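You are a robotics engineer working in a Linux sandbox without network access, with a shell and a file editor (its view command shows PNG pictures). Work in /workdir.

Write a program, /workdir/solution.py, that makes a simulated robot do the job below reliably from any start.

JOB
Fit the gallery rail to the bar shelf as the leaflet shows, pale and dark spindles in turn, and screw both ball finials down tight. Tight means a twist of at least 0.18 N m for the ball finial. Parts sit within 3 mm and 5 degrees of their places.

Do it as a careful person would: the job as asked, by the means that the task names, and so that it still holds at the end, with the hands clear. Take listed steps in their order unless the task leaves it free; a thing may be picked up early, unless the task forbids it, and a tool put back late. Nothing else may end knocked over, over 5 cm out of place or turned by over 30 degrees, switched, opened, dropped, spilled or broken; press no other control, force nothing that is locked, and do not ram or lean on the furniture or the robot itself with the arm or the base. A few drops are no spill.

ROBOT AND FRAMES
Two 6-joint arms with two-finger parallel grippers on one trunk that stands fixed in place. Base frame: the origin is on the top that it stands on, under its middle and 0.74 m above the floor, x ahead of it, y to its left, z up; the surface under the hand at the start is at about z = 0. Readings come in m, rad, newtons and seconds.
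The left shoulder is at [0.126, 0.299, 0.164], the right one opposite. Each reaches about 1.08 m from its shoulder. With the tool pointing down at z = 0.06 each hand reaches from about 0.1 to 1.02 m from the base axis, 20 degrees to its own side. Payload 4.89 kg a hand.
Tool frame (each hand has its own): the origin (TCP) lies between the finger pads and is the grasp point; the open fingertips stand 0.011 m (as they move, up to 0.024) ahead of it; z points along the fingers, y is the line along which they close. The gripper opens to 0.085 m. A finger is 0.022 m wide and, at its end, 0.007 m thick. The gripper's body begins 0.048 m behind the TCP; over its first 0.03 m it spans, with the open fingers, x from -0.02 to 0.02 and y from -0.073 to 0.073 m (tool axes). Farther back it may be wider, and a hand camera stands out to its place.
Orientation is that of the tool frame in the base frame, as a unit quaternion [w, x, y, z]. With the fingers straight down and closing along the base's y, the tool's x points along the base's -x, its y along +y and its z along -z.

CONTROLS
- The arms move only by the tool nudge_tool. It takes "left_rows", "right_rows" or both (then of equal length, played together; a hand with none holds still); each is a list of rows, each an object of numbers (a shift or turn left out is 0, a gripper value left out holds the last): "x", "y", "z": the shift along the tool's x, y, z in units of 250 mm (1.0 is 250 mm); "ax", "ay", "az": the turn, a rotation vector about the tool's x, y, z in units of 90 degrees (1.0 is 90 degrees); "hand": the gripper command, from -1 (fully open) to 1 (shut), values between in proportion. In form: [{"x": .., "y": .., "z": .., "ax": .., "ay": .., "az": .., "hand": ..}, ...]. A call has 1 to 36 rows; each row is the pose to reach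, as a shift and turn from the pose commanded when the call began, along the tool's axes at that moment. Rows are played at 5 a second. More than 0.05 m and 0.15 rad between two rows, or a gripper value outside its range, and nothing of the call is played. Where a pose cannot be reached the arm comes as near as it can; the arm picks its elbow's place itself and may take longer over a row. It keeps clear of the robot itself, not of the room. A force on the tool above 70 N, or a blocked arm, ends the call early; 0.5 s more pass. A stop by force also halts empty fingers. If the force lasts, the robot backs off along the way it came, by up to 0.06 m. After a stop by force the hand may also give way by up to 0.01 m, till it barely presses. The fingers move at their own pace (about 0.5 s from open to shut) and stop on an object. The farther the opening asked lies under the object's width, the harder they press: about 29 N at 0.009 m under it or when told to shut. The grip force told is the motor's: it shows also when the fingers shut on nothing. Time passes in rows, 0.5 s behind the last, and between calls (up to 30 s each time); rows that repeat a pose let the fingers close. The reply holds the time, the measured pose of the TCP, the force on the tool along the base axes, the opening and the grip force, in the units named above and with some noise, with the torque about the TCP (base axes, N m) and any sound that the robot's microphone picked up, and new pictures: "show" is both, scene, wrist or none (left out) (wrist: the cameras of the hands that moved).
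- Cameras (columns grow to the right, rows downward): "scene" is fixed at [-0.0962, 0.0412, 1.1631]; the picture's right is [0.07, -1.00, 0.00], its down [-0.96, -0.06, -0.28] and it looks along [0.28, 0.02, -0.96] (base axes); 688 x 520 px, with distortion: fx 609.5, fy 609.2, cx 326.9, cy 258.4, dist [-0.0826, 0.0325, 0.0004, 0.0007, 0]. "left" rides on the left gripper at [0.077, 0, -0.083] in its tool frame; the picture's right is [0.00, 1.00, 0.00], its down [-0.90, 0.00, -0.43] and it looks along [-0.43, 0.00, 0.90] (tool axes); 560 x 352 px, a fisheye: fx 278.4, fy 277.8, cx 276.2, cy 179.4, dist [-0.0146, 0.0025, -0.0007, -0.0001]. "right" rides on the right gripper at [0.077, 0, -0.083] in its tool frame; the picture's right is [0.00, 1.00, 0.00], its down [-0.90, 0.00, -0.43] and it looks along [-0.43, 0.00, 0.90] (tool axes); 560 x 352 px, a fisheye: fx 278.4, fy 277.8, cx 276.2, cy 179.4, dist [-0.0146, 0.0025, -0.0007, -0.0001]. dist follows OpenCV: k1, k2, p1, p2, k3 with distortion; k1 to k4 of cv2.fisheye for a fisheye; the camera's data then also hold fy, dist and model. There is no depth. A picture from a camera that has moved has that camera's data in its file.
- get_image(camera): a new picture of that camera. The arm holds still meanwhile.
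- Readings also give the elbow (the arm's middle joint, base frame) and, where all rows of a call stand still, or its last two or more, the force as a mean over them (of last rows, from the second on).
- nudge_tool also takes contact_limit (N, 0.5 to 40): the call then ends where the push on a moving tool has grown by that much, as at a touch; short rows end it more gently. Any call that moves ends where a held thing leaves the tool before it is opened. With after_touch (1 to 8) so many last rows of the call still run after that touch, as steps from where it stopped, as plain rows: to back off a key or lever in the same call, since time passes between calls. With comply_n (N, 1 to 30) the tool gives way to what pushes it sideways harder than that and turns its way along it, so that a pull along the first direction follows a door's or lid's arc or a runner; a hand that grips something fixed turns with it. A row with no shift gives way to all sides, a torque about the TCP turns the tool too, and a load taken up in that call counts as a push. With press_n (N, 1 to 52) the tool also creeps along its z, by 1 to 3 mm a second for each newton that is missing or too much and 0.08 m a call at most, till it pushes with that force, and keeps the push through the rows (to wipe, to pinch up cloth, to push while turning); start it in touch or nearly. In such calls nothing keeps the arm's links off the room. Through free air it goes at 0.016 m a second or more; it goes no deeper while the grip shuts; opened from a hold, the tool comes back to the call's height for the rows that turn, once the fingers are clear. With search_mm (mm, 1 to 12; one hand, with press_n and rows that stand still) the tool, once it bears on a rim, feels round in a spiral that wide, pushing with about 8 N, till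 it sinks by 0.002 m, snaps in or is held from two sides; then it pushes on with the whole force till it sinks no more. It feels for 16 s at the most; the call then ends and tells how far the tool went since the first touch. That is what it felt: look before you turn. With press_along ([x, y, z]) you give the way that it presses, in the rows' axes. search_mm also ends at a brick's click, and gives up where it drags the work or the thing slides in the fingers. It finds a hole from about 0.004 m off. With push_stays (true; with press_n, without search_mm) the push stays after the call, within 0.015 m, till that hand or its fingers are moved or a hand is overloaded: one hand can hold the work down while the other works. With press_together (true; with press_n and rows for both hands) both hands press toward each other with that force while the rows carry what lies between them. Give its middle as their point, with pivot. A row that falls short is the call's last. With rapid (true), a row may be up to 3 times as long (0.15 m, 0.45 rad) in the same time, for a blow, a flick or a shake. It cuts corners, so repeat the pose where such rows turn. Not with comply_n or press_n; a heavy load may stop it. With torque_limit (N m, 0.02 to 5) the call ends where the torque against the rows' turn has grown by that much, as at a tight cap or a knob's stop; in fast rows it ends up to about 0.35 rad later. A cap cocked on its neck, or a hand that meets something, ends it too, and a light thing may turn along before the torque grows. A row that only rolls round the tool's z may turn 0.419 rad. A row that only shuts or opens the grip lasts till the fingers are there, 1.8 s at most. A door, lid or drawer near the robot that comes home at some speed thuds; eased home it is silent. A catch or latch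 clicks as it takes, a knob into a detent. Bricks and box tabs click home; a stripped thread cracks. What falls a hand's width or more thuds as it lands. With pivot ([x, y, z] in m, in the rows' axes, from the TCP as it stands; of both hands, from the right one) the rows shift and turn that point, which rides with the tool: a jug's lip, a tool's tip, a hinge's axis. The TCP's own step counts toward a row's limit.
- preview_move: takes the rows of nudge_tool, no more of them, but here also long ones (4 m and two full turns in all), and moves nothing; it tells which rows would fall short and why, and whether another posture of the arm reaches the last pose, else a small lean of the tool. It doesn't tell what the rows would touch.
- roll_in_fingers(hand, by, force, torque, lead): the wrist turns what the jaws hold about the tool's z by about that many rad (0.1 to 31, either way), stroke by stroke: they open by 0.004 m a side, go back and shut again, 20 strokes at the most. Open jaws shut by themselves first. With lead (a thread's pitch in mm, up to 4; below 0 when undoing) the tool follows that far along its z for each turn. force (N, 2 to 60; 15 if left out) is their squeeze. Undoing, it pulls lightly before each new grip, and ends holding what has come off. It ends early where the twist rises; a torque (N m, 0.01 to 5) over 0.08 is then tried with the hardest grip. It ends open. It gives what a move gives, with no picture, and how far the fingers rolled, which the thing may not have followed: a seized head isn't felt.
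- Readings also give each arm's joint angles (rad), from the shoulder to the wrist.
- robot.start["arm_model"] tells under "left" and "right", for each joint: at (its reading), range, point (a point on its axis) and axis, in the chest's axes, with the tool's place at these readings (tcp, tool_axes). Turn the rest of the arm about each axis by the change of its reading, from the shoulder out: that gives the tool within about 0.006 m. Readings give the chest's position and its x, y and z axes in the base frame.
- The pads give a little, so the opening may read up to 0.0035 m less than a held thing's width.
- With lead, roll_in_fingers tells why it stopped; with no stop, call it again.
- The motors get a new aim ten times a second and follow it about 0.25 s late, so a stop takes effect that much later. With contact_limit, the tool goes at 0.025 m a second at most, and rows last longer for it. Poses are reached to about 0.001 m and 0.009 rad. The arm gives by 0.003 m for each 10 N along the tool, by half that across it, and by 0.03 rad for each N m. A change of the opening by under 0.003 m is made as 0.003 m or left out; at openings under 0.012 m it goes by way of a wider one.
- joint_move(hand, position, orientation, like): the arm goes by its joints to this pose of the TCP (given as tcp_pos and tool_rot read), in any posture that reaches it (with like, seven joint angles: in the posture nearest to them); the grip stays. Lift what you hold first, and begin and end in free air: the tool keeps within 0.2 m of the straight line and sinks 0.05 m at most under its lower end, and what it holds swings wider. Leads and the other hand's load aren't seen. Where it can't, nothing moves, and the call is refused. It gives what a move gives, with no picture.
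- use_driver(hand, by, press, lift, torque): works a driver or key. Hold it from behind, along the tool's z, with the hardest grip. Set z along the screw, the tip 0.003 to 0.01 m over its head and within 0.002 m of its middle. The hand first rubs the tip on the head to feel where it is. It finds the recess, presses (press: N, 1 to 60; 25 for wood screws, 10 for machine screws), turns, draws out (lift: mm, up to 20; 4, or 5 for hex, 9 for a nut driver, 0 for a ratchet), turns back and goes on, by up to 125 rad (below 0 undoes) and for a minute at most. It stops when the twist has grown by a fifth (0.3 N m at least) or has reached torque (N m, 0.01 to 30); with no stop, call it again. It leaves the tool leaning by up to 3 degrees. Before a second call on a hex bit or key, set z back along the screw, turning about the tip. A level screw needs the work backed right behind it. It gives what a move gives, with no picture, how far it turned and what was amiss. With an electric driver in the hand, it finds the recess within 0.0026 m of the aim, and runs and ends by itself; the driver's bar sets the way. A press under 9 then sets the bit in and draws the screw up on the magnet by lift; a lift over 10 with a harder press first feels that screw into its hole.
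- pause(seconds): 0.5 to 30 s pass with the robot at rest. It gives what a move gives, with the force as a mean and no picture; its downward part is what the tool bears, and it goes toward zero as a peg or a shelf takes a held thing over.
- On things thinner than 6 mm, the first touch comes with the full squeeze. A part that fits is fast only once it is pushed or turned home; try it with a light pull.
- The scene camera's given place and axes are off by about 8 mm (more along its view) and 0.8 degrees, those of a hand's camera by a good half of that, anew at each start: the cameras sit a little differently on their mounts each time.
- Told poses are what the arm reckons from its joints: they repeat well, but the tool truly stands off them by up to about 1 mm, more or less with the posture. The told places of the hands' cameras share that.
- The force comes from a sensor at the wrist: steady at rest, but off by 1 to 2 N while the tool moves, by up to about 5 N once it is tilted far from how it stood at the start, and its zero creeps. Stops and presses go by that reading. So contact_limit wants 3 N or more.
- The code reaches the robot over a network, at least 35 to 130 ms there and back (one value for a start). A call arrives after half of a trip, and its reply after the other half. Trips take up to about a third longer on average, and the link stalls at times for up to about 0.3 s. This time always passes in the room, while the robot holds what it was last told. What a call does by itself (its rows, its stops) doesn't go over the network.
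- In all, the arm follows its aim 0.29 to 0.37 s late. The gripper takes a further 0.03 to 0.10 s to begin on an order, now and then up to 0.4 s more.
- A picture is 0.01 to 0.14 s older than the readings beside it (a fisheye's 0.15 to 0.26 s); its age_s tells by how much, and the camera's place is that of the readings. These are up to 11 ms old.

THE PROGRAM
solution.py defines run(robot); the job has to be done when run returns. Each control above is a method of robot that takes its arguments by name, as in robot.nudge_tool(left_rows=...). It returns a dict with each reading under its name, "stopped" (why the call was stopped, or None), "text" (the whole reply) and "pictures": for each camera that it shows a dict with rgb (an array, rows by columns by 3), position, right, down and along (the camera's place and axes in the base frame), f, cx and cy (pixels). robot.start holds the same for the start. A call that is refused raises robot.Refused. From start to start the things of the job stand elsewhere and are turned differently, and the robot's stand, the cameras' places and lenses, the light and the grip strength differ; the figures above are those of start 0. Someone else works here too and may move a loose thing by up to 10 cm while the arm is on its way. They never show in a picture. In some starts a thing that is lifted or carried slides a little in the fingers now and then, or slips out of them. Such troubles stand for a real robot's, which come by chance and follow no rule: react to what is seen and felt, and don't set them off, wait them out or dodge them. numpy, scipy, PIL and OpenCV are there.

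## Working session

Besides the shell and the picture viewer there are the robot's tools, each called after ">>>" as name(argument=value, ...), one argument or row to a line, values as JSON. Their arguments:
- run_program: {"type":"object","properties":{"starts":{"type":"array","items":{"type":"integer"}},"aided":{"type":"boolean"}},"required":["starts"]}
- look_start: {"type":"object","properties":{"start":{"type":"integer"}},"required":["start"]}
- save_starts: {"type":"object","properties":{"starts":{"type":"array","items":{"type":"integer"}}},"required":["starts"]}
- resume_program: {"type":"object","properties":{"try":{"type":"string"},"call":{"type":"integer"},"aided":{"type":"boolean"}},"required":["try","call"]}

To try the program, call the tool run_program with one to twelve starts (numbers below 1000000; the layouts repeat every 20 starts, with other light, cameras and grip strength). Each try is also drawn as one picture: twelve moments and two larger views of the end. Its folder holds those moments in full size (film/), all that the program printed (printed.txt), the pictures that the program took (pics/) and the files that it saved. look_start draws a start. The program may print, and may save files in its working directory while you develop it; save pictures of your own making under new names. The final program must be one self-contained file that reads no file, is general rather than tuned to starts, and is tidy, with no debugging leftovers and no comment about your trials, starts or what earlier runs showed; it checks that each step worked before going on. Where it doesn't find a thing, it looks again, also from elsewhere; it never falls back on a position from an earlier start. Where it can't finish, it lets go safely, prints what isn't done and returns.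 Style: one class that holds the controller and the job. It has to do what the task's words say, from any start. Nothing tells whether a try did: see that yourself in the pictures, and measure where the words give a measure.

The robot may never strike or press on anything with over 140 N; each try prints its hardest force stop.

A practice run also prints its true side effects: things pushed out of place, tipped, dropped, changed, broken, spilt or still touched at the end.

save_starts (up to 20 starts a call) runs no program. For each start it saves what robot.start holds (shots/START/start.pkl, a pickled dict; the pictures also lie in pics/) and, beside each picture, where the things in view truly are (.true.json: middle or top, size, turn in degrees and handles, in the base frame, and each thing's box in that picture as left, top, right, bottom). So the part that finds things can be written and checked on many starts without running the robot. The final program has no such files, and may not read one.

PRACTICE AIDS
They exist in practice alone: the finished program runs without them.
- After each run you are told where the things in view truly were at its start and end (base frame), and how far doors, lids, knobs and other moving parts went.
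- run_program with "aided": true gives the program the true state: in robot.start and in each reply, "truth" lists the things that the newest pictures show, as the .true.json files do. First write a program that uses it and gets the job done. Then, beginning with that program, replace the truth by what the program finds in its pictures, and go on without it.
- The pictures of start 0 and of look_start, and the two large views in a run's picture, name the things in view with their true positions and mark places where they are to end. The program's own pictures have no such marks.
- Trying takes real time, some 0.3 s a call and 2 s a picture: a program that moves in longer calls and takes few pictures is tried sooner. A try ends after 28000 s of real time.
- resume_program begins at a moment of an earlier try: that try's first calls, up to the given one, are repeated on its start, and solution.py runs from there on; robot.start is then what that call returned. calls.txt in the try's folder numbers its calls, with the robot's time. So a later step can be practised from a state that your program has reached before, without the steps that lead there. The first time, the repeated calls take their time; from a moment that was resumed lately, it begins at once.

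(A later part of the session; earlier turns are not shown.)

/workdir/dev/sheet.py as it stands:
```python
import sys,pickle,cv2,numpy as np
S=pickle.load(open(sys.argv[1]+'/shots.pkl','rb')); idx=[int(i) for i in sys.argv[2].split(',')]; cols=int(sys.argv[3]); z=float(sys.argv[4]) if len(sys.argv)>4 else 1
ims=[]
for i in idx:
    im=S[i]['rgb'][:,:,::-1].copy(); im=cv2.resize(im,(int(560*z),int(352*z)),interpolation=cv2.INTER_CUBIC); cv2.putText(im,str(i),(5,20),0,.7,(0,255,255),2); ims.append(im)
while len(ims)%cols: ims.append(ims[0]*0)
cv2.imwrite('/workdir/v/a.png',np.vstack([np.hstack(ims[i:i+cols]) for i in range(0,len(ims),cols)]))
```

>>> run_program(
  starts=[13],
)

```text
start 13: the program ran to its end; ended at 55 s after 45 calls; force stops 0; side effects: none; picture: runs/007_start13/film.png
truly, at the start (base frame, m): bar shelf middle [0.227, 0.041, 0.06], turned -92.0 degrees; pale spindle middle [0.24, 0.44, 0.053], turned -90.0 degrees; dark spindle middle [0.3, 0.44, 0.053], turned -90.0 degrees; pale spindle middle [0.24, 0.39, 0.053], turned -90.0 degrees; dark spindle middle [0.3, 0.39, 0.053], turned -90.0 degrees; pale spindle middle [0.24, 0.34, 0.053], turned -90.0 degrees; dark spindle middle [0.3, 0.34, 0.053], turned -90.0 degrees; pale spindle middle [0.24, 0.29, 0.053], turned -90.0 degrees; end post middle [0.307, -0.191, 0.039], turned 45.0 degrees; end post middle [0.313, -0.234, 0.039], turned 96.0 degrees; hand rail middle [0.427, 0.374, 0.021], turned -106.0 degrees; ball finial middle [0.253, -0.233, 0.022], turned 104.0 degrees; ball finial middle [0.279, -0.346, 0.013], turned -100.0 degrees; gallery rail leaflet middle [0.564, -0.256, 0.133], turned -92.0 degrees; rail rest middle [0.427, 0.374, 0.007],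 turned -106.0 degrees; peg board middle [0.269, -0.255, 0.012], turned -90.0 degrees
truly, at the end (base frame, m): bar shelf middle [0.227, 0.041, 0.06], turned -92.0 degrees; pale spindle middle [0.24, 0.44, 0.053], turned -90.0 degrees; dark spindle middle [0.3, 0.44, 0.053], turned -90.0 degrees; pale spindle middle [0.24, 0.39, 0.053], turned -90.0 degrees; dark spindle middle [0.3, 0.39, 0.053], turned -90.0 degrees; pale spindle middle [0.24, 0.34, 0.053], turned -90.0 degrees; dark spindle middle [0.3, 0.34, 0.053], turned -90.0 degrees; pale spindle middle [0.24, 0.29, 0.053], turned -90.0 degrees; end post middle [0.307, -0.191, 0.039], turned 45.0 degrees; end post middle [0.313, -0.234, 0.039], turned 96.0 degrees; hand rail middle [0.427, 0.374, 0.021], turned -106.0 degrees; ball finial middle [0.253, -0.233, 0.022], turned 104.0 degrees; spindle block middle [0.27, 0.365, 0.011], turned -90.0 degrees; rail rest middle [0.427, 0.374, 0.007], turned -106.0 degrees; peg board middle [0.269, -0.255, 0.012], turned -90.0 degrees; net curtain middle [0.591, 0.629, 0.67], its own corners [[0.472, 0.64, 0.17], [0.691, 0.635, 0.163], [0.713, 0.631, 1.163], [0.49, 0.628, 1.17]], 1% lying open
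```

```bash
cd /workdir; cat runs/007_start13/log.txt
```

```text
[0.2497 0.0995 0.2008] [0.0021 0.0024 0.0011]
xy [250.3 100.5 200.7] base [0. 0. 0.] tool [0. 0. 0.] [0.846, 0.099, 0.0, 1.897, 2.068, 1.286, -1.314]
xy [250.3 100.5 200.7] base [0. 0. 0.] tool [0. 0. 0.] [0.846, 0.099, 0.0, 1.897, 2.068, 1.286, -1.314]
xy [250.3 100.5 200.7] base [0. 0. 0.] tool [0. 0. 0.] [0.846, 0.099, 0.0, 1.897, 2.068, 1.286, -1.314]
xy [250.3 100.5 200.7] base [0. 0. 0.] tool [0. 0. 0.] [0.846, 0.099, 0.0, 1.897, 2.068, 1.286, -1.314]
xy [251.2 100.9 200.8] base [0. 0. 0.] tool [0. 0. 0.] [0.846, 0.101, 0.0, 1.894, 2.068, 1.285, -1.314]
xy [251.2 100.9 200.8] base [0. 0. 0.] tool [0. 0. 0.] [0.846, 0.101, 0.0, 1.894, 2.068, 1.286, -1.314]
xy [251.4 101.9 200.6] base [0. 0. 0.] tool [0. 0. 0.] [0.848, 0.105, 0.0, 1.892, 2.068, 1.286, -1.314]
xy [251.5 101.8 200.6] base [0. 0. 0.] tool [0. 0. 0.] [0.846, 0.105, 0.0, 1.892, 2.068, 1.286, -1.314]
xy [251.4 101.8 200.6] base [0. 0. 0.] tool [0. 0. 0.] [0.846, 0.105, 0.0, 1.892, 2.068, 1.286, -1.314]
xy [251.4 101.8 200.6] base [0. 0. 0.] tool [0. 0. 0.] [0.846, 0.105, 0.0, 1.892, 2.068, 1.286, -1.314]
xy [252.2 102.4 200.9] base [0. 0. 0.] tool [0. 0. 0.] [0.846, 0.106, 0.0, 1.89, 2.068, 1.285, -1.314]
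xy [252.1 102.4 201. ] base [0. 0. 0.] tool [0. 0. 0.] [0.846, 0.106, 0.0, 1.89, 2.068, 1.286, -1.314]
xy [252.6 103.5 200.6] base [0. 0. 0.] tool [0. 0. 0.] [0.848, 0.108, 0.0, 1.887, 2.068, 1.286, -1.314]
xy [252.6 103.5 200.6] base [0. 0. 0.] tool [0. 0. 0.] [0.848, 0.108, 0.0, 1.887, 2.068, 1.286, -1.314]
z [252.3 103.3 201.8] base [0. 0. 0.] tool [0. 0. 0.] [0.848, 0.106, 0.0, 1.885, 2.065, 1.286, -1.314]
z [252.3 103.3 201.7] base [0. 0. 0.] tool [0. 0. 0.] [0.848, 0.106, 0.0, 1.885, 2.065, 1.286, -1.314]
z [252.3 103.3 201.7] base [0. 0. 0.] tool [0. 0. 0.] [0.848, 0.106, 0.0, 1.885, 2.065, 1.286, -1.314]
z [252.5 103.3 202.7] base [0. 0. 0.] tool [0. 0. 0.] [0.848, 0.106, 0.0, 1.883, 2.063, 1.286, -1.314]
z [252.5 103.3 202.7] base [0. 0. 0.] tool [0. 0. 0.] [0.848, 0.106, 0.0, 1.883, 2.063, 1.286, -1.314]
z [252.5 103.3 202.7] base [0. 0. 0.] tool [0. 0. 0.] [0.848, 0.106, 0.0, 1.883, 2.063, 1.286, -1.314]
z [252.5 103.4 203.6] base [0. 0. 0.] tool [0. 0. 0.] [0.848, 0.105, 0.0, 1.881, 2.059, 1.286, -1.314]
z [252.5 103.4 203.6] base [0. 0. 0.] tool [0. 0. 0.] [0.848, 0.105, 0.0, 1.881, 2.059, 1.286, -1.314]
r2 [252.5 103.4 203.6] base [0. 0. 0.] tool [0. 0. 0.] [0.848, 0.105, 0.0, 1.881, 2.059, 1.286, -1.314]
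r2 [252.5 103.4 203.6] base [0. 0. 0.] tool [0. 0. 0.] [0.848, 0.105, 0.0, 1.881, 2.059, 1.286, -1.314]
r2 [252.6 103.4 203.6] base [-0.  2.  9.] tool [-4. -1. -8.] [0.846, 0.106, 0.0, 1.88, 2.056, 1.285, -1.323]
r2 [252.5 103.4 203.6] base [-0.  2.  9.] tool [-4. -1. -8.] [0.846, 0.106, 0.0, 1.88, 2.056, 1.285, -1.323]
r2 [252.5 103.4 203.6] base [-0.  2.  9.] tool [-4. -1. -8.] [0.846, 0.106, 0.0, 1.88, 2.056, 1.285, -1.323]
r2 [252.6 103.4 203.5] base [ 1.  1. 18.] tool [ -5.  -1. -17.] [0.846, 0.106, 0.0, 1.878, 2.053, 1.285, -1.332]
r2 [252.5 103.4 203.6] base [ 1.  1. 18.] tool [ -5.  -1. -17.] [0.846, 0.106, 0.0, 1.878, 2.053, 1.285, -1.332]
r2 [252.5 103.5 203.6] base [ 1.  1. 18.] tool [ -5.  -1. -17.] [0.846, 0.106, 0.0, 1.878, 2.053, 1.285, -1.332]
r2 [252.6 103.5 203.5] base [-1.  1. 25.] tool [ -8.   0. -24.] [0.846, 0.108, 0.0, 1.876, 2.049, 1.283, -1.342]
r2 [252.5 103.5 203.5] base [-1.  1. 25.] tool [ -8.   0. -24.] [0.846, 0.108, 0.0, 1.876, 2.051, 1.283, -1.342]
r0 [252.5 103.5 203.5] base [-1.  1. 25.] tool [ -8.   0. -24.] [0.846, 0.108, 0.0, 1.876, 2.051, 1.283, -1.342]
r0 [252.5 103.5 203.5] base [-1.  1. 25.] tool [ -8.   0. -24.] [0.846, 0.108, 0.0, 1.876, 2.051, 1.283, -1.342]
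r0 [252.6 103.4 203.6] base [ 9. -2. 26.] tool [ -1.  -6. -27.] [0.845, 0.105, 0.0, 1.883, 2.061, 1.279, -1.344]
r0 [252.5 103.4 203.5] base [ 9. -2. 26.] tool [ -1.  -6. -27.] [0.845, 0.105, 0.0, 1.883, 2.061, 1.279, -1.344]
r0 [252.5 103.4 203.5] base [ 9. -2. 26.] tool [ -1.  -6. -27.] [0.845, 0.105, 0.0, 1.883, 2.061, 1.279, -1.344]
r0 [252.8 103.1 203.4] base [15. -1. 25.] tool [  1. -12. -26.] [0.841, 0.103, 0.0, 1.888, 2.066, 1.272, -1.346]
r0 [252.8 103.2 203.4] base [14.  2. 25.] tool [ -1. -13. -26.] [0.841, 0.103, 0.0, 1.888, 2.066, 1.272, -1.346]
r0 [252.8 103.  203.3] base [23. -3. 26.] tool [  7. -18. -29.] [0.84, 0.099, 0.0, 1.895, 2.077, 1.269, -1.347]
r0 [252.7 103.1 203.3] base [23. -3. 26.] tool [  7. -18. -29.] [0.84, 0.099, 0.0, 1.895, 2.077, 1.269, -1.347]
r0 [252.7 103.1 203.3] base [23. -3. 26.] tool [  7. -18. -29.] [0.84, 0.099, 0.0, 1.895, 2.077, 1.269, -1.347]
```

```bash
mkdir -p /workdir/src; cd /workdir/src; cat > 00_head.py <<'E'
"""Fits the gallery rail to the bar shelf: spindles, end posts, hand rail, ball finials.

Everything is found with the two hand cameras, which are first calibrated on the shelf's row of holes.
Lengths are in metres, angles in radians, places in the base frame.
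"""
from itertools import combinations, product
from types import SimpleNamespace as Item

import cv2
import numpy as np
from scipy.optimize import least_squares
from scipy.spatial import cKDTree
from scipy.spatial.transform import Rotation

X, Y, Z = np.eye(3)
DEG = np.pi / 180

# The robot.
SIDE = {'left': 1, 'right': -1}
OTHER = {'left': 'right', 'right': 'left'}
UPPER_ARM, FOREARM, WRIST_SHIFT, WRIST_LINK, TOOL_LENGTH = 0.425, 0.392, 0.134, 0.1, 0.242
JOINT_LOW = np.array([-0.9, -1.3, 0.3, -1.0, 0.4, -2.95])
JOINT_HIGH = np.array([2.2, 1.7, 2.8, 4.6, 2.74, 2.95])
JOINT_COST = np.array([2.0, 2.0, 1.5, 1.0, 1.0, 0.8])
PARKED = np.array([1.05, -0.1, 0.4, 0.3, 1.571, 0.0])
FULL_OPENING = 0.085

# The kit. A profile lists (height, radius) from the foot of a turned part to its top.
SHELF_TOP, SHELF_LENGTH, SHELF_DEPTH, HOLE_INSET = 0.034, 0.39, 0.16, 0.025
PITCH, HOLE_RADIUS = 0.042, 0.004
STUD_AT, STUD_TOP, STUD_RADIUS = 0.168, 0.119, 0.003
RAIL_SIZE = np.array([0.38, 0.024, 0.014])
TENON = 0.01

E
cat > 10_geom.py <<'E'

# ---------------------------------------------------------------- geometry

def unit(v):
    v = np.asarray(v, float)
    return v / np.maximum(np.linalg.norm(v, axis=-1, keepdims=True), 1e-12)


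def turn(rotvec):
    return Rotation.from_rotvec(rotvec).as_matrix()


def turn_of(matrix):
    return Rotation.from_matrix(matrix).as_rotvec()


def heading(angle):
    return np.array([np.cos(angle), np.sin(angle), 0.0])


def frame(z, x):
    """Axes (as columns) with this z, and x as near to the given one as it can be."""
    z = unit(z)
    x = unit(x - z * np.dot(x, z))
    return np.column_stack([x, np.cross(z, x), z])


def angle_between(a, b):
    return np.arccos(np.clip(np.dot(unit(a), unit(b)), -1, 1))


def box(centre, axes, size):
    return Item(centre=np.asarray(centre, float), axes=axes, half=np.asarray(size) / 2, radius=0.0)


def rod(a, b, radius):
    """A rod with round ends, as a box of no width with a radius."""
    a, b = np.asarray(a, float), np.asarray(b, float)
    along = b - a + 1e-9 * Z
    return Item(centre=(a + b) / 2, axes=frame(along, np.array([0.6, 0.7, 0.1])),
                half=Z * np.linalg.norm(along) / 2, radius=radius)


def distance_to(solid, points):
    over = np.abs((points - solid.centre) @ solid.axes) - solid.half
    return np.linalg.norm(np.maximum(over, 0), axis=-1) + np.minimum(over.max(-1), 0) - solid.radius


def finger_reach(opening):
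    """How far the fingertips stand ahead of the TCP."""
    return np.sqrt(0.057 ** 2 - (opening / 2 - 0.006) ** 2) - 0.0328


def hand_balls(opening):
    """The fingers, then the gripper's body and its camera, as rows of (x, y, z, radius) in the tool frame."""
    tip, half = finger_reach(opening), opening / 2
    fingers, body = [], [(0.085, 0, -0.095, 0.028), (0.05, 0, -0.115, 0.022)]
    for s in (1, -1):
        fingers += [(x, s * (half + 0.0035), tip - back, 0.0035)
                    for x in (-0.0078, 0, 0.0078) for back in (0.003, 0.01, 0.018, 0.026)]
        fingers += [(x, s * (half + 0.009), tip - back, 0.008) for x in (-0.005, 0.005) for back in (0.028, 0.04)]
        knuckle, root = np.array([half + 0.011, tip - 0.048]), np.array([0.047 + 0.3 * half, -0.058])
        for t in (0, 0.5, 1):
            y, z = knuckle + t * (root - knuckle)
            body += [(x, s * y, z, 0.012) for x in (-0.007, 0.007)]
        body += [(0, s * 0.042, -0.075, 0.022), (0, s * 0.015, -0.068, 0.021)]
    body += [(0, 0, z, 0.04) for z in (-0.095, -0.12, -0.145)]
    return np.array(fingers), np.array(body)


# ---------------------------------------------------------------- pictures

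def project(view, points):
    """Pixels (column, row) of points in a fisheye picture."""
    c = (np.asarray(points) - view.eye) @ view.axes
    r = np.hypot(c[..., 0], c[..., 1]) + 1e-12
    t = np.arctan2(r, c[..., 2])
    bent = t * (1 + np.polyval(np.append(view.dist[::-1], 0), np.minimum(t * t, 2)))
    return c[..., :2] * (bent / r)[..., None] * view.focus + view.middle


def rays(view, pixels):
    flat = (np.asarray(pixels, float) - view.middle) / view.focus
    bent = np.linalg.norm(flat, axis=-1, keepdims=True) + 1e-12
    t = bent
    for _ in range(4):
        t = bent / (1 + np.polyval(np.append(view.dist[::-1], 0), t * t))
    return np.concatenate([flat * np.sin(t) / bent, np.cos(t)], -1) @ view.axes.T


def on_level(view, pixels, z):
    ray = rays(view, pixels)
    return view.eye + ray * ((z - view.eye[2]) / np.minimum(ray[..., 2:], -1e-3))


def sample(image, pixels, how=cv2.INTER_LINEAR):
    """An image's values at pixels of any shape; zero outside the image."""
    flat = pixels.reshape(-1, 2).astype(np.float32)
    grid = np.vstack([flat, np.zeros((-len(flat) % 256 or 256, 2), np.float32)]).reshape(-1, 256, 2)
    values = cv2.remap(image, grid, None, how).reshape((-1,) + image.shape[2:])
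    return values[:len(flat)].reshape(pixels.shape[:-1] + image.shape[2:])


def level_grid(xs, ys, z, step):
    x, y = np.meshgrid(np.arange(*xs, step), np.arange(*ys, step), indexing='ij')
    return np.stack([x, y, np.full_like(x, z)], -1)


class Unfinished(Exception):
    """A step that cannot be carried out as things stand."""

E
cat > 20_class.py <<'E'

class GalleryRailFitter:

    def __init__(self, robot):
        self.robot = robot
        self.state = dict(robot.start)
        self.random = np.random.default_rng(0)
        self.aim = {hand: self.pose(hand) for hand in SIDE}
        self.opening = dict.fromkeys(SIDE, FULL_OPENING)
        self.load = dict.fromkeys(SIDE)
        self.shoulder, self.told_mount = {}, {}
        for hand in SIDE:
            self.shoulder[hand] = np.add(self.state['chest position'], self.state['arm_model'][hand]['point'][0])
            eye, axes = self.told_camera(self.state['pictures'][hand])
            place, tool = self.pose(hand)
            self.told_mount[hand] = (tool.T @ (eye - place), tool.T @ axes)
        self.mount = dict(self.told_mount)
        self.things = {}
        self.shelf = None
        self.set_up_room()

    # ------------------------------------------------------------ readings

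    def call(self, control, **arguments):
        reply = getattr(self.robot, control)(**arguments)
        self.state.update(reply)
        return reply

    def pose(self, hand):
        w, x, y, z = self.state[hand + '_tool_rot']
        return np.array(self.state[hand + '_tcp_pos']), Rotation.from_quat([x, y, z, w]).as_matrix()

    def joints(self, hand):
        return np.delete(self.state[hand + '_joint angles'], 2)

    def force(self, hand):
        return np.array(self.state[hand + '_contact_force'])

    def width(self, hand):
        return self.state[hand + '_gripper_width']

    # ------------------------------------------------------------ the arms' shape

    def chain(self, hand, joints):
        """Joint places, link directions and the tool's pose, for one posture or for rows of them."""
        s, q = SIDE[hand], np.asarray(joints)[..., None]
        ahead = np.cos(q[..., 0, :]) * X - s * np.sin(q[..., 0, :]) * Y
        inward = -s * np.cross(Z, ahead)
        upper, fore, drop = (np.sin(t) * ahead + np.cos(t) * Z for t in
                             (q[..., 1, :], q[..., 1, :] + q[..., 2, :], q[..., 1, :] + q[..., 2, :] - q[..., 3, :]))
        link = -s * np.cross(inward, drop)
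        elbow = self.shoulder[hand] + UPPER_ARM * upper
        wrist = elbow + FOREARM * fore
        centre = wrist + WRIST_SHIFT * inward + WRIST_LINK * link
        z = inward * np.cos(q[..., 4, :]) - drop * np.sin(q[..., 4, :])
        x = s * np.cross(z, link) * np.sin(q[..., 5, :]) - link * np.cos(q[..., 5, :])
        return Item(inward=inward, link=link, elbow=elbow, wrist=wrist, centre=centre,
                    place=centre + TOOL_LENGTH * z, axes=np.stack([x, np.cross(z, x), z], -1))

    def posture(self, hand, place, axes):
        """The elbow-up joint angles for a tool pose, or None."""
        s, z = SIDE[hand], axes[:, 2]
        d = place - TOOL_LENGTH * z - self.shoulder[hand]
        if np.hypot(*d[:2]) < WRIST_SHIFT + 0.03:
            return None
        bearing = np.arctan2(d[1], d[0]) + s * np.arcsin(WRIST_SHIFT / np.hypot(*d[:2]))
        ahead = heading(bearing)
        pitch = np.arctan2(-z @ ahead, -z[2])
        link = np.cos(pitch) * ahead - np.sin(pitch) * Z
        out, up = (d - WRIST_LINK * link) @ ahead, (d - WRIST_LINK * link)[2]
        cosine = (out ** 2 + up ** 2 - UPPER_ARM ** 2 - FOREARM ** 2) / (2 * UPPER_ARM * FOREARM)
        if abs(cosine) > 1:
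            return None
        elbow = np.arccos(cosine)
        lift = np.arctan2(out, up) - np.arctan2(FOREARM * np.sin(elbow), UPPER_ARM + FOREARM * cosine)
        q = np.array([-s * bearing, lift, elbow, lift + elbow - pitch,
                      np.arccos(-s * (ahead[0] * z[1] - ahead[1] * z[0])),
                      s * np.arctan2(link @ axes[:, 1] * -1, -link @ axes[:, 0])])
        return q if np.all((q > JOINT_LOW) & (q < JOINT_HIGH)) else None

    def arm_rods(self, hand, c):
        """The links as (start, end, radius): shoulder, upper arm, elbow, forearm and the wrist's three."""
        top, i, z = self.shoulder[hand], c.inward, c.axes[..., 2]
        return [(top + 0.038 * i, top + 0.158 * i, 0.06), (top + 0.138 * i, c.elbow + 0.138 * i, 0.052),
                (c.elbow + 0.02 * i, c.elbow + 0.15 * i, 0.058), (c.elbow + 0.007 * i, c.wrist + 0.007 * i, 0.04),
                (c.wrist - 0.013 * i, c.wrist + 0.127 * i, 0.042),
                (c.centre - 0.12 * c.link, c.centre, 0.042), (c.centre - 0.02 * z, c.centre + 0.07 * z, 0.042)]

    def arm_solids(self, hand):
        c = self.chain(hand, self.joints(hand))
        body = hand_balls(self.opening[hand])[1]
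        return ([rod(*link) for link in self.arm_rods(hand, c)]
                + [rod(c.centre, c.place - 0.04 * c.axes[:, 2], 0.075),
                   rod(c.centre, c.place + c.axes @ body[0, :3], 0.035)])

    # ------------------------------------------------------------ planning

    def set_up_room(self):
        """The bench, the bounds that the arms keep to, the robot's fixed parts, and room for what is not yet seen."""
        self.bounds = [box([0.3, 0, -0.5], np.eye(3), [3, 3, 1]), box([1.17, 0, 0], np.eye(3), [1, 3, 3]),
                       box([0, 1.11, 0], np.eye(3), [3, 1, 3]), box([0, -1.07, 0], np.eye(3), [3, 1, 3])]
        self.bases = {hand: rod(top * [1, 1, 0], top, 0.068) for hand, top in self.shoulder.items()}
        self.mast = [box([0, 0, 0.05], np.eye(3), [0.14, 0.11, 0.1]), rod([0, 0, 0.1], [-0.15, 0, 0.8], 0.03),
                     rod([-0.15, -0.05, 0.85], [-0.15, 0.05, 0.85], 0.09)]
        self.things['leaflet'] = [box([0.59, -0.3, 0.135], np.eye(3), [0.42, 0.56, 0.27])]
        self.things['unseen'] = [box([0.3, 0, 0.06], np.eye(3), [0.36, 0.3, 0.12])]

    def clearance(self, hand, postures, opening=None, load=None, ignore=(), slack=0.0):
        """For each posture, the room left beyond the safety margins; slack widens the hand's and the load's."""
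        c = self.chain(hand, np.atleast_2d(postures))
        fingers, body = hand_balls(self.opening[hand] if opening is None else opening)
        local = np.vstack([fingers + [0, 0, 0, slack], body + [0, 0, 0, 0.003 + slack]]
                          + ([] if load is None else [load + [0, 0, 0, slack]]))
        points, radii = [c.place[:, None] + local[:, :3] @ c.axes.transpose(0, 2, 1)], [local[:, 3]]
        links = self.arm_rods(hand, c)
        for (a, b, radius), count in zip(links, (5, 9, 4, 11, 5, 4, 3)):
            points.append(a[:, None] + (b - a)[:, None] * np.linspace(0, 1, count)[:, None])
            radii.append(np.full(count, radius + 0.005))
        tool, tool_radii = points[0][:, len(fingers):], radii[0][len(fingers):]
        points, radii = np.concatenate(points, 1), np.concatenate(radii)
        room = np.full(len(points), np.inf)
        solids = self.bounds + [s for name, group in self.things.items() if name not in ignore for s in group]
        for solid in solids:
            room = np.minimum(room, (distance_to(solid, points) - radii).min(1))
        for solid in self.mast + [self.bases[OTHER[hand]]] + self.arm_solids(OTHER[hand]):
            room = np.minimum(room, (distance_to(solid, points) - radii).min(1) - 0.012)
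        room = np.minimum(room, (distance_to(self.bases[hand], tool) - tool_radii).min(1) - 0.015)
        for a, b, radius in links[:5]:
            along = (b - a)[:, None]
            t = np.clip(((tool - a[:, None]) * along).sum(-1) / (along ** 2).sum(-1), 0, 1)
            gap = np.linalg.norm(tool - a[:, None] - t[..., None] * along, axis=-1) - tool_radii - radius
            room = np.minimum(room, gap.min(1) - 0.017)
        return room

    def route(self, hand, start, goal):
        """A clear way between two postures, as a dense list of postures: straight if it can be, else by a detour."""
        load = None if self.load[hand] is None else self.load[hand].balls

        def leg(a, b):
            return np.linspace(a, b, int(np.abs((b - a) * JOINT_COST).max() / 0.04) + 2)

        ends = self.clearance(hand, [start, goal], load=load, slack=0.008)

        def clear(stops):
            way = np.vstack([leg(a, b) for a, b in zip(stops, stops[1:])])
            # The margin may be short at the two ends, as long as it grows on the way.
            steps = np.arange(len(way))
            need = np.minimum(0, np.minimum(ends[0] + 0.0005 * (steps - 3), ends[1] + 0.0005 * (steps[::-1] - 3)))
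            for stride in (6, 1):
                if np.any(self.clearance(hand, way[::stride], load=load, slack=0.008) < need[::stride]):
                    return None
            return way

        def raised(q, height):
            c = self.chain(hand, q)
            for back in (0, 0.5, 1):
                lifted = self.posture(hand, c.place + height * (Z + back * SIDE[hand] * Y), c.axes)
                if lifted is not None:
                    return lifted
            return q

        plans = [[start, goal]]
        plans += [[start, raised((start + goal) / 2, height), goal] for height in (0.05, 0.12)]
        plans += [[start, raised(start, height), raised(goal, height), goal] for height in (0.05, 0.1, 0.2)]
        for spread in (0.2, 0.35, 0.6):
            detours = [(start + goal) / 2 + self.random.normal(0, spread, 6) for _ in range(60)]
            detours = [q for q in detours if np.all((q > JOINT_LOW) & (q < JOINT_HIGH))]
            plans += [[start, raised(start, 0.06), q, raised(goal, 0.06), goal] for q in detours]
        for stops in plans:
            way = clear(stops)
            if way is not None:
                return way
        return None

    def effort(self, hand, posture):
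        return np.abs((posture - self.joints(hand)) * JOINT_COST).max()

    # ------------------------------------------------------------ moving

    def play(self, hand, poses, opening=None, **options):
        """Plays tool poses as rows. Returns why the robot stopped, or None."""
        if opening is not None:
            self.opening[hand] = opening
        for first in range(0, len(poses), 36):
            place, axes = self.aim[hand]
            rows = []
            for to_place, to_axes in poses[first:first + 36]:
                values = (*(axes.T @ (to_place - place) / 0.25), *(turn_of(axes.T @ to_axes) / (np.pi / 2)))
                rows.append(dict(zip(('x', 'y', 'z', 'ax', 'ay', 'az'), map(float, values))))
                if opening is not None:
                    rows[-1]['hand'] = float(1 - 2 * opening / FULL_OPENING)
            stopped = self.call('nudge_tool', **{hand + '_rows': rows}, **options)['stopped']
            self.aim[hand] = (to_place, to_axes)
            if stopped or 'press_n' in options or self.is_off(hand, to_place, to_axes):
                self.aim[hand] = self.pose(hand)
            if stopped:
                return stopped
        return None

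    def is_off(self, hand, place, axes, shift=0.003, angle=0.02):
        at, tool = self.pose(hand)
        return np.linalg.norm(at - place) > shift or np.linalg.norm(turn_of(tool.T @ axes)) > angle

    def straight(self, hand, place, axes=None, step=0.03, start=None):
        """Poses on a straight line from the present aim."""
        from_place, from_axes = start or self.aim[hand]
        spin = np.zeros(3) if axes is None else turn_of(from_axes.T @ axes)
        count = int(max(np.linalg.norm(place - from_place) / step, np.linalg.norm(spin) / 0.12)) + 1
        return [(from_place + (place - from_place) * t, from_axes @ turn(spin * t))
                for t in np.linspace(0, 1, count + 1)[1:]]

    def slide(self, hand, place, axes=None, step=0.03, **options):
        return self.play(hand, self.straight(hand, place, axes, step), **options)

    def travel(self, hand, posture, settle=0, opening=None):
        """Goes to a posture by a clear way."""
        way = self.route(hand, self.joints(hand), posture)
        if way is None:
            raise Unfinished(f'no clear way for the {hand} arm')
        c = self.chain(hand, way)
        poses, last = [], 0
        for i in range(1, len(way)):
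            far = (np.linalg.norm(c.place[i] - c.place[last]) > 0.042 or np.abs(way[i] - way[last]).max() > 0.2
                   or np.linalg.norm(turn_of(c.axes[last].T @ c.axes[i])) > 0.135)
            if far:
                last = i - 1
                poses.append((c.place[last], c.axes[last]))
        poses += [(c.place[-1], c.axes[-1])] * (1 + settle)
        stopped = self.play(hand, poses, opening)
        if stopped or self.is_off(hand, *poses[-1], 0.006, 0.04):
            raise Unfinished(f'the {hand} arm did not arrive ({stopped})')

    def grip(self, hand, opening):
        self.play(hand, [self.aim[hand]], opening)

    def park(self, hand):
        if np.abs(self.joints(hand) - PARKED).max() > 0.1:
            self.travel(hand, PARKED)

    def raise_arms(self):
        """Lifts both hands from wherever they start and draws each to its own side."""
        for hand in sorted(SIDE, key=lambda h: SIDE[h] * self.pose(h)[0][1], reverse=True):
            place, axes = self.pose(hand)
            above = np.array([place[0], min(place[1], 0.5), 0.4])
            self.play(hand, self.straight(hand, above)
                      + self.straight(hand, np.array([0.4, 0.27 * SIDE[hand], 0.45]), None, 0.04, (above, axes)))

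    # ------------------------------------------------------------ cameras

    @staticmethod
    def told_camera(picture):
        axes = np.column_stack([picture[name] for name in ('right', 'down', 'along')])
        return np.array(picture['position']), Rotation.from_matrix(axes).as_matrix()

    def shoot(self, hand):
        return self.view_of(hand, self.call('get_image', camera=hand)['pictures'][hand], self.width(hand))

    def view_of(self, hand, picture, opening):
        """A picture with its camera's data, the tool's pose and the pixels that the fingers leave free."""
        eye, axes = self.told_camera(picture)
        tool = axes @ self.told_mount[hand][1].T
        view = Item(hand=hand, place=eye - tool @ self.told_mount[hand][0], tool=tool,
                    rgb=picture['rgb'].astype(np.float32), dist=np.array(picture['dist']),
                    focus=np.array([picture['f'], picture['fy']]), middle=np.array([picture['cx'], picture['cy']]))
        self.mount_view(view)
        free = np.zeros(view.rgb.shape[:2], np.uint8)
        cv2.circle(free, view.middle.astype(int), int(1.02 * view.focus[0]), 1, -1)
        fingers, body = hand_balls(opening)
        for ball in np.vstack([fingers, body[2:-3]]):
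            centre = view.place + tool @ ball[:3]
            size = view.focus[0] * (ball[3] + 0.003) / np.linalg.norm(centre - view.eye)
            cv2.circle(free, project(view, centre).astype(int), int(size) + 1, 0, -1)
        view.free = free.astype(np.float32)
        return view

    def mount_view(self, view, mount=None):
        offset, axes = mount or self.mount[view.hand]
        view.eye, view.axes = view.place + view.tool @ offset, view.tool @ axes
        return view

    def look(self, hand, target, eyes, downs=None):
        """Pictures the target from the first of these places that the camera can get to, turned as is handiest."""
        offset, mount = self.mount[hand]
        load = None if self.load[hand] is None else self.load[hand].balls
        for eye in eyes:
            postures = []
            for down in downs or [heading(a) for a in np.arange(0, 360, 30) * DEG]:
                sight = frame(target - eye, np.cross(down, target - eye))
                axes = sight @ turn(-0.17 * X) @ mount.T
                postures.append(self.posture(hand, eye - axes @ offset, axes))
            postures = sorted((q for q in postures if q is not None), key=lambda q: self.effort(hand, q))
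            for q in postures:
                if (self.clearance(hand, q, load=load, slack=0.01)[0] > 0
                        and self.route(hand, self.joints(hand), q) is not None):
                    self.travel(hand, q, settle=2)
                    return self.shoot(hand)
        return None

E
cat > /workdir/dev/dbg.py <<'E'


import pickle, time, traceback
np.set_printoptions(precision=4, suppress=True, linewidth=220)
class Dev(GalleryRailFitter):
    def __init__(self, robot):
        self.logf = open('log.txt', 'w'); self.shots = []; self.ncall = 0; self.tag = ''
        super().__init__(robot)
    def log(self, *a):
        print('[%d %.0f]' % (self.ncall, self.state['time_s']), *a, file=self.logf, flush=True)
    def call(self, control, **k):
        self.ncall += 1
        r = super().call(control, **k)
        if r.get('stopped'): self.log('STOPPED', control, r['stopped'])
        for key in r:
            if 'short' in key or 'sound' in key or 'heard' in key: self.log('NOTE', key, r[key])
        return r
    def view_of(self, hand, picture, opening):
        self.shots.append(dict(picture, hand=hand, opening=opening, tag=self.tag, truth=self.state.get('truth'), call=self.ncall,
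                               mount=self.mount[hand], told=self.told_mount[hand]))
        return super().view_of(hand, picture, opening)
    def save(self):
        st = {k: v for k, v in self.robot.start.items()}
        pickle.dump(dict(start=st, shots=self.shots), open('shots.pkl', 'wb'))
def run(robot):
    d = Dev(robot); t0 = time.time()
    try: experiment(d)
    except Exception: d.log(traceback.format_exc()); print('EXC')
    d.log('real', time.time() - t0); d.save()
E
cat > /workdir/dev/mk.sh <<'E'
#!/bin/bash
# mk.sh experiment.py -> solution.py (dev build);  lib.py = importable copy
cd /workdir; cat src/[0-8]*.py > dev/lib.py; cat dev/lib.py dev/dbg.py dev/$1 > solution.py
E
chmod +x /workdir/dev/mk.sh
cat > /workdir/dev/e6.py <<'E'
def experiment(d):
    d.raise_arms()
    for hand in ('left','right'):
        s=SIDE[hand]
        d.park(OTHER[hand])
        def look(tag,t,e,downs=None):
            d.tag=tag; t=np.array(t); v=d.look(hand,t,[np.array(e)+Z*k*.03 for k in range(3)],downs)
            if v is None: d.log('no view',tag)
        look('over',[.21,.05,.03],[.24,.05,.42],[X,-X])
        for i,(e,dn) in enumerate((([.19,.05,.25],X),([.22,.05-.08*s,.25],s*Y),([.3,.05,.24],-X),([.2,.05+.1*s,.25],-s*Y))):
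            look('cal',[.16,.05,.034],e,[dn])
        if hand=='left':
            look('parts',[.23,-.26,0],[.23,-.2,.33],[X,-X])
            look('parts',[.23,-.26,0],[.33,-.08,.3])
            look('parts',[.23,-.26,0],[.16,-.08,.28])
        else:
            look('spin',[.24,.39,.05],[.24,.27,.28])
            look('spin',[.24,.39,.05],[.39,.30,.25])
            look('rail',[.38,.38,.02],[.36,.27,.30])
            look('rail',[.38,.38,.02],[.27,.3,.26])
E
cat > /workdir/dev/mock.py <<'E'
import pickle, numpy as np, sys
from lib import *
class Mock:
    """kinematic stand-in"""
    class Refused(Exception): pass
    def __init__(s,n):
        s.start=pickle.load(open(f'/workdir/shots/{n}/start.pkl','rb')); s.st=dict(s.start); s.f=GalleryRailFitter(s); s.t=0; s.calls=0
    def nudge_tool(s,left_rows=None,right_rows=None,**k):
        for h,rows in(('left',left_rows),('right',right_rows)):
            if not rows: continue
            assert len(rows)<=36
            p,R=s.f.pose(h); lp,lR=p,R
            for r in rows:
                P=p+R@np.array([r.get(a,0) for a in'xyz'])*.25; Q=R@turn(np.array([r.get(a,0) for a in('ax','ay','az')])*np.pi/2)
                assert np.linalg.norm(P-lp)<.05 and np.linalg.norm(turn_of(lR.T@Q))<.15,(np.linalg.norm(P-lp),np.linalg.norm(turn_of(lR.T@Q)))
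                lp,lR=P,Q
                if 'hand' in r: s.st[h+'_gripper_width']=(1-r['hand'])*.0425
            q=s.f.posture(h,P,Q)
            if q is None: print('mock: no ik',h,P); q=s.f.joints(h)
            x,y,z,w=Rotation.from_matrix(Q).as_quat()
            s.st.update({h+'_tcp_pos':list(P),h+'_tool_rot':[w,x,y,z],h+'_joint angles':np.insert(q,2,0)}); s.t+=len(rows)*.2+.7
        s.st['time_s']=s.t; s.f.state.update(s.st); s.calls+=1
        return dict(s.st,stopped=None)
    def get_image(s,camera): return dict(s.st,stopped=None)
E
cd /workdir/dev; ./mk.sh e6.py; cat > t.py <<'E'
from mock import *
import time
m=Mock(3); f=m.f
for h in SIDE:
    q=f.joints(h); c=f.chain(h,q); print(c.place-f.pose(h)[0],turn_of(c.axes.T@f.pose(h)[1]))
    q=np.array([.5,.2,1.5,1.2,1.2,.7]); c=f.chain(h,q); print(f.posture(h,c.place,c.axes))
sys.path.insert(0,'..'); import solution
for n in range(20):
    t=time.time(); m=Mock(n); solution.run(m); print(n,m.t,time.time()-t,open('log.txt').read()[:-30])
E
python3 t.py
```

```text
[-9.23211723e-05 -6.20309944e-04 -4.41021336e-04] [-0.00189243 -0.00280811 -0.00199721]
[0.5 0.2 1.5 1.2 1.2 0.7]
[ 2.47542604e-04 -9.85935500e-05  6.08554073e-04] [-1.67056933e-04  1.16510753e-04  6.20052275e-18]
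[0.5 0.2 1.5 1.2 1.2 0.7]
0 84.7 2.3113527297973633 [4
1 84.3 2.257049560546875 [
2 84.7 2.2396888732910156 [4
3 84.9 2.2852940559387207 [
4 85.1 2.2352423667907715 [4
5 84.3 2.2283473014831543 
6 84.1 2.229820966720581 [4
7 85.1 2.2511277198791504 [
8 83.7 2.2111575603485107 [4
9 85.5 2.1947920322418213 [4
10 84.7 2.2410223484039307 
11 84.7 2.22196626663208 [4
12 83.7 2.263333559036255 [
13 84.9 2.244330883026123 [
14 84.9 2.2429587841033936 [4
15 84.5 2.225809097290039 [
16 85.3 2.2306876182556152 [4
17 84.7 2.2743890285491943 [4
18 84.9 2.2264814376831055 [
19 85.3 2.206080913543701 [
```

>>> run_program(
  starts=[4,16],
  aided=true,
)

```text
start 4: the program ran to its end; ended at 91 s after 40 calls; force stops 0; side effects: none; picture: runs/008_start4/film.png
truly, at the start (base frame, m): bar shelf middle [0.168, 0.087, 0.06], turned -97.0 degrees; pale spindle middle [0.189, 0.492, 0.053], turned -88.0 degrees; dark spindle middle [0.249, 0.494, 0.053], turned -88.0 degrees; pale spindle middle [0.191, 0.442, 0.053], turned -88.0 degrees; dark spindle middle [0.251, 0.444, 0.053], turned -88.0 degrees; pale spindle middle [0.193, 0.392, 0.053], turned -88.0 degrees; dark spindle middle [0.253, 0.394, 0.053], turned -88.0 degrees; pale spindle middle [0.195, 0.342, 0.053], turned -88.0 degrees; end post middle [0.29, -0.29, 0.03], turned -153.0 degrees; end post middle [0.256, -0.19, 0.039], turned 26.0 degrees; hand rail middle [0.325, 0.378, 0.012], turned -88.0 degrees; ball finial middle [0.176, -0.211, 0.022], turned -95.0 degrees; ball finial middle [0.129, -0.237, 0.013], turned 161.0 degrees; gallery rail leaflet middle [0.505, -0.295, 0.133], turned -90.0 degrees; rail rest middle [0.369, 0.383, 0.007], turned -88.0 degrees; spindle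 block middle [0.222, 0.418, 0.011], turned -88.0 degrees
truly, at the end (base frame, m): bar shelf middle [0.168, 0.087, 0.06], turned -97.0 degrees; pale spindle middle [0.189, 0.492, 0.053], turned -88.0 degrees; dark spindle middle [0.249, 0.494, 0.053], turned -88.0 degrees; pale spindle middle [0.191, 0.442, 0.053], turned -88.0 degrees; dark spindle middle [0.251, 0.444, 0.053], turned -88.0 degrees; pale spindle middle [0.193, 0.392, 0.053], turned -88.0 degrees; dark spindle middle [0.253, 0.394, 0.053], turned -88.0 degrees; pale spindle middle [0.195, 0.342, 0.053], turned -88.0 degrees; end post middle [0.29, -0.29, 0.03], turned -153.0 degrees; end post middle [0.256, -0.19, 0.039], turned 26.0 degrees; hand rail middle [0.325, 0.378, 0.012], turned -88.0 degrees; ball finial middle [0.176, -0.211, 0.022], turned -95.0 degrees; ball finial middle [0.129, -0.237, 0.013], turned 161.0 degrees; spindle block middle [0.222, 0.418, 0.011], turned -88.0 degrees; rail rest middle [0.369, 0.383, 0.007], turned -88.0 degrees

start 16: the program ran to its end; ended at 90 s after 40 calls; force stops 0; side effects: none; picture: runs/008_start16/film.png
truly, at the start (base frame, m): bar shelf middle [0.212, 0.057, 0.06], turned -104.0 degrees; pale spindle middle [0.206, 0.499, 0.053], turned -93.0 degrees; dark spindle middle [0.266, 0.497, 0.053], turned -93.0 degrees; pale spindle middle [0.204, 0.45, 0.053], turned -93.0 degrees; dark spindle middle [0.264, 0.447, 0.053], turned -93.0 degrees; pale spindle middle [0.202, 0.4, 0.053], turned -93.0 degrees; dark spindle middle [0.262, 0.397, 0.053], turned -93.0 degrees; pale spindle middle [0.199, 0.35, 0.053], turned -93.0 degrees; end post middle [0.221, -0.207, 0.039], turned -173.0 degrees; end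 post middle [0.185, -0.299, 0.03], turned -111.0 degrees; hand rail middle [0.379, 0.363, 0.017], turned 84.0 degrees; ball finial middle [0.197, -0.157, 0.022], turned -27.0 degrees; ball finial middle [0.088, -0.212, 0.013], turned -23.0 degrees; net curtain middle [0.541, 0.679, 0.67], its own corners [[0.423, 0.696, 0.17], [0.641, 0.685, 0.164], [0.663, 0.681, 1.163], [0.44, 0.678, 1.17]], 1% lying open; rail rest middle [0.356, 0.374, 0.007], turned -84.0 degrees
truly, at the end (base frame, m): bar shelf middle [0.212, 0.057, 0.06], turned -104.0 degrees; pale spindle middle [0.206, 0.499, 0.053], turned -93.0 degrees; dark spindle middle [0.266, 0.497, 0.053], turned -93.0 degrees; pale spindle middle [0.204, 0.45, 0.053], turned -93.0 degrees; dark spindle middle [0.264, 0.447, 0.053], turned -93.0 degrees; pale spindle middle [0.202, 0.4, 0.053], turned -93.0 degrees; dark spindle middle [0.262, 0.397, 0.053], turned -93.0 degrees; pale spindle middle [0.199, 0.35, 0.053], turned -93.0 degrees; end post middle [0.221, -0.207, 0.039], turned -173.0 degrees; end post middle [0.185, -0.299, 0.03], turned -111.0 degrees; hand rail middle [0.379, 0.363, 0.017], turned 84.0 degrees; ball finial middle [0.197, -0.157, 0.022], turned -27.0 degrees; ball finial middle [0.088, -0.212, 0.013], turned -23.0 degrees; spindle block middle [0.233, 0.423, 0.011], turned -93.0 degrees; rail rest middle [0.356, 0.374, 0.007], turned -84.0 degrees
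```

```bash
cd /workdir; cat runs/008_start*/log.txt; sed -i 's/^S=pickle.load(open(sys.argv\[1\]+.\/shots.pkl.,.rb.));/S=pickle.load(open(sys.argv[1]+"\/shots.pkl","rb"))["shots"];/' dev/sheet.py; python3 dev/sheet.py runs/008_start4 0,1,2,3,4,5,6,7,8,13,14,15,16 4 0.8
```

```text
[40 90] real 71.28314995765686
[40 91] real 68.9529983997345
```

View /workdir/v/a.png

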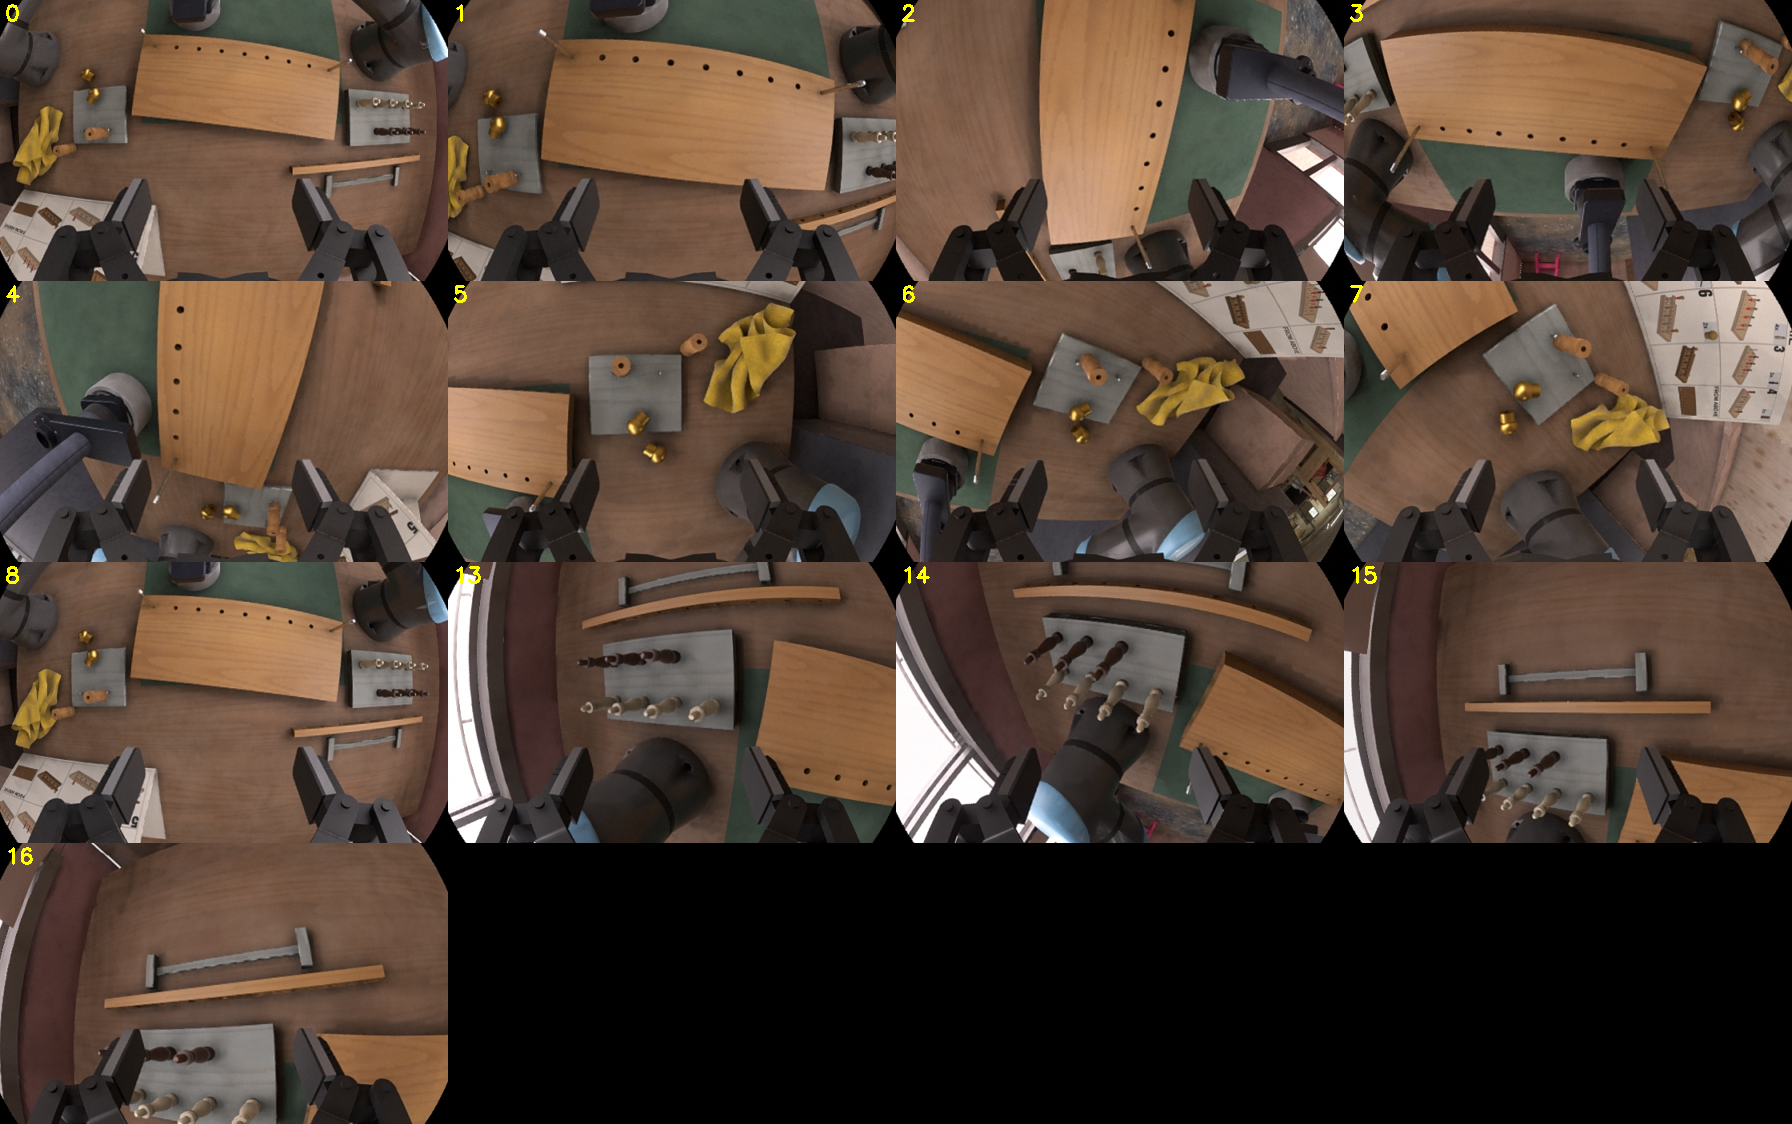

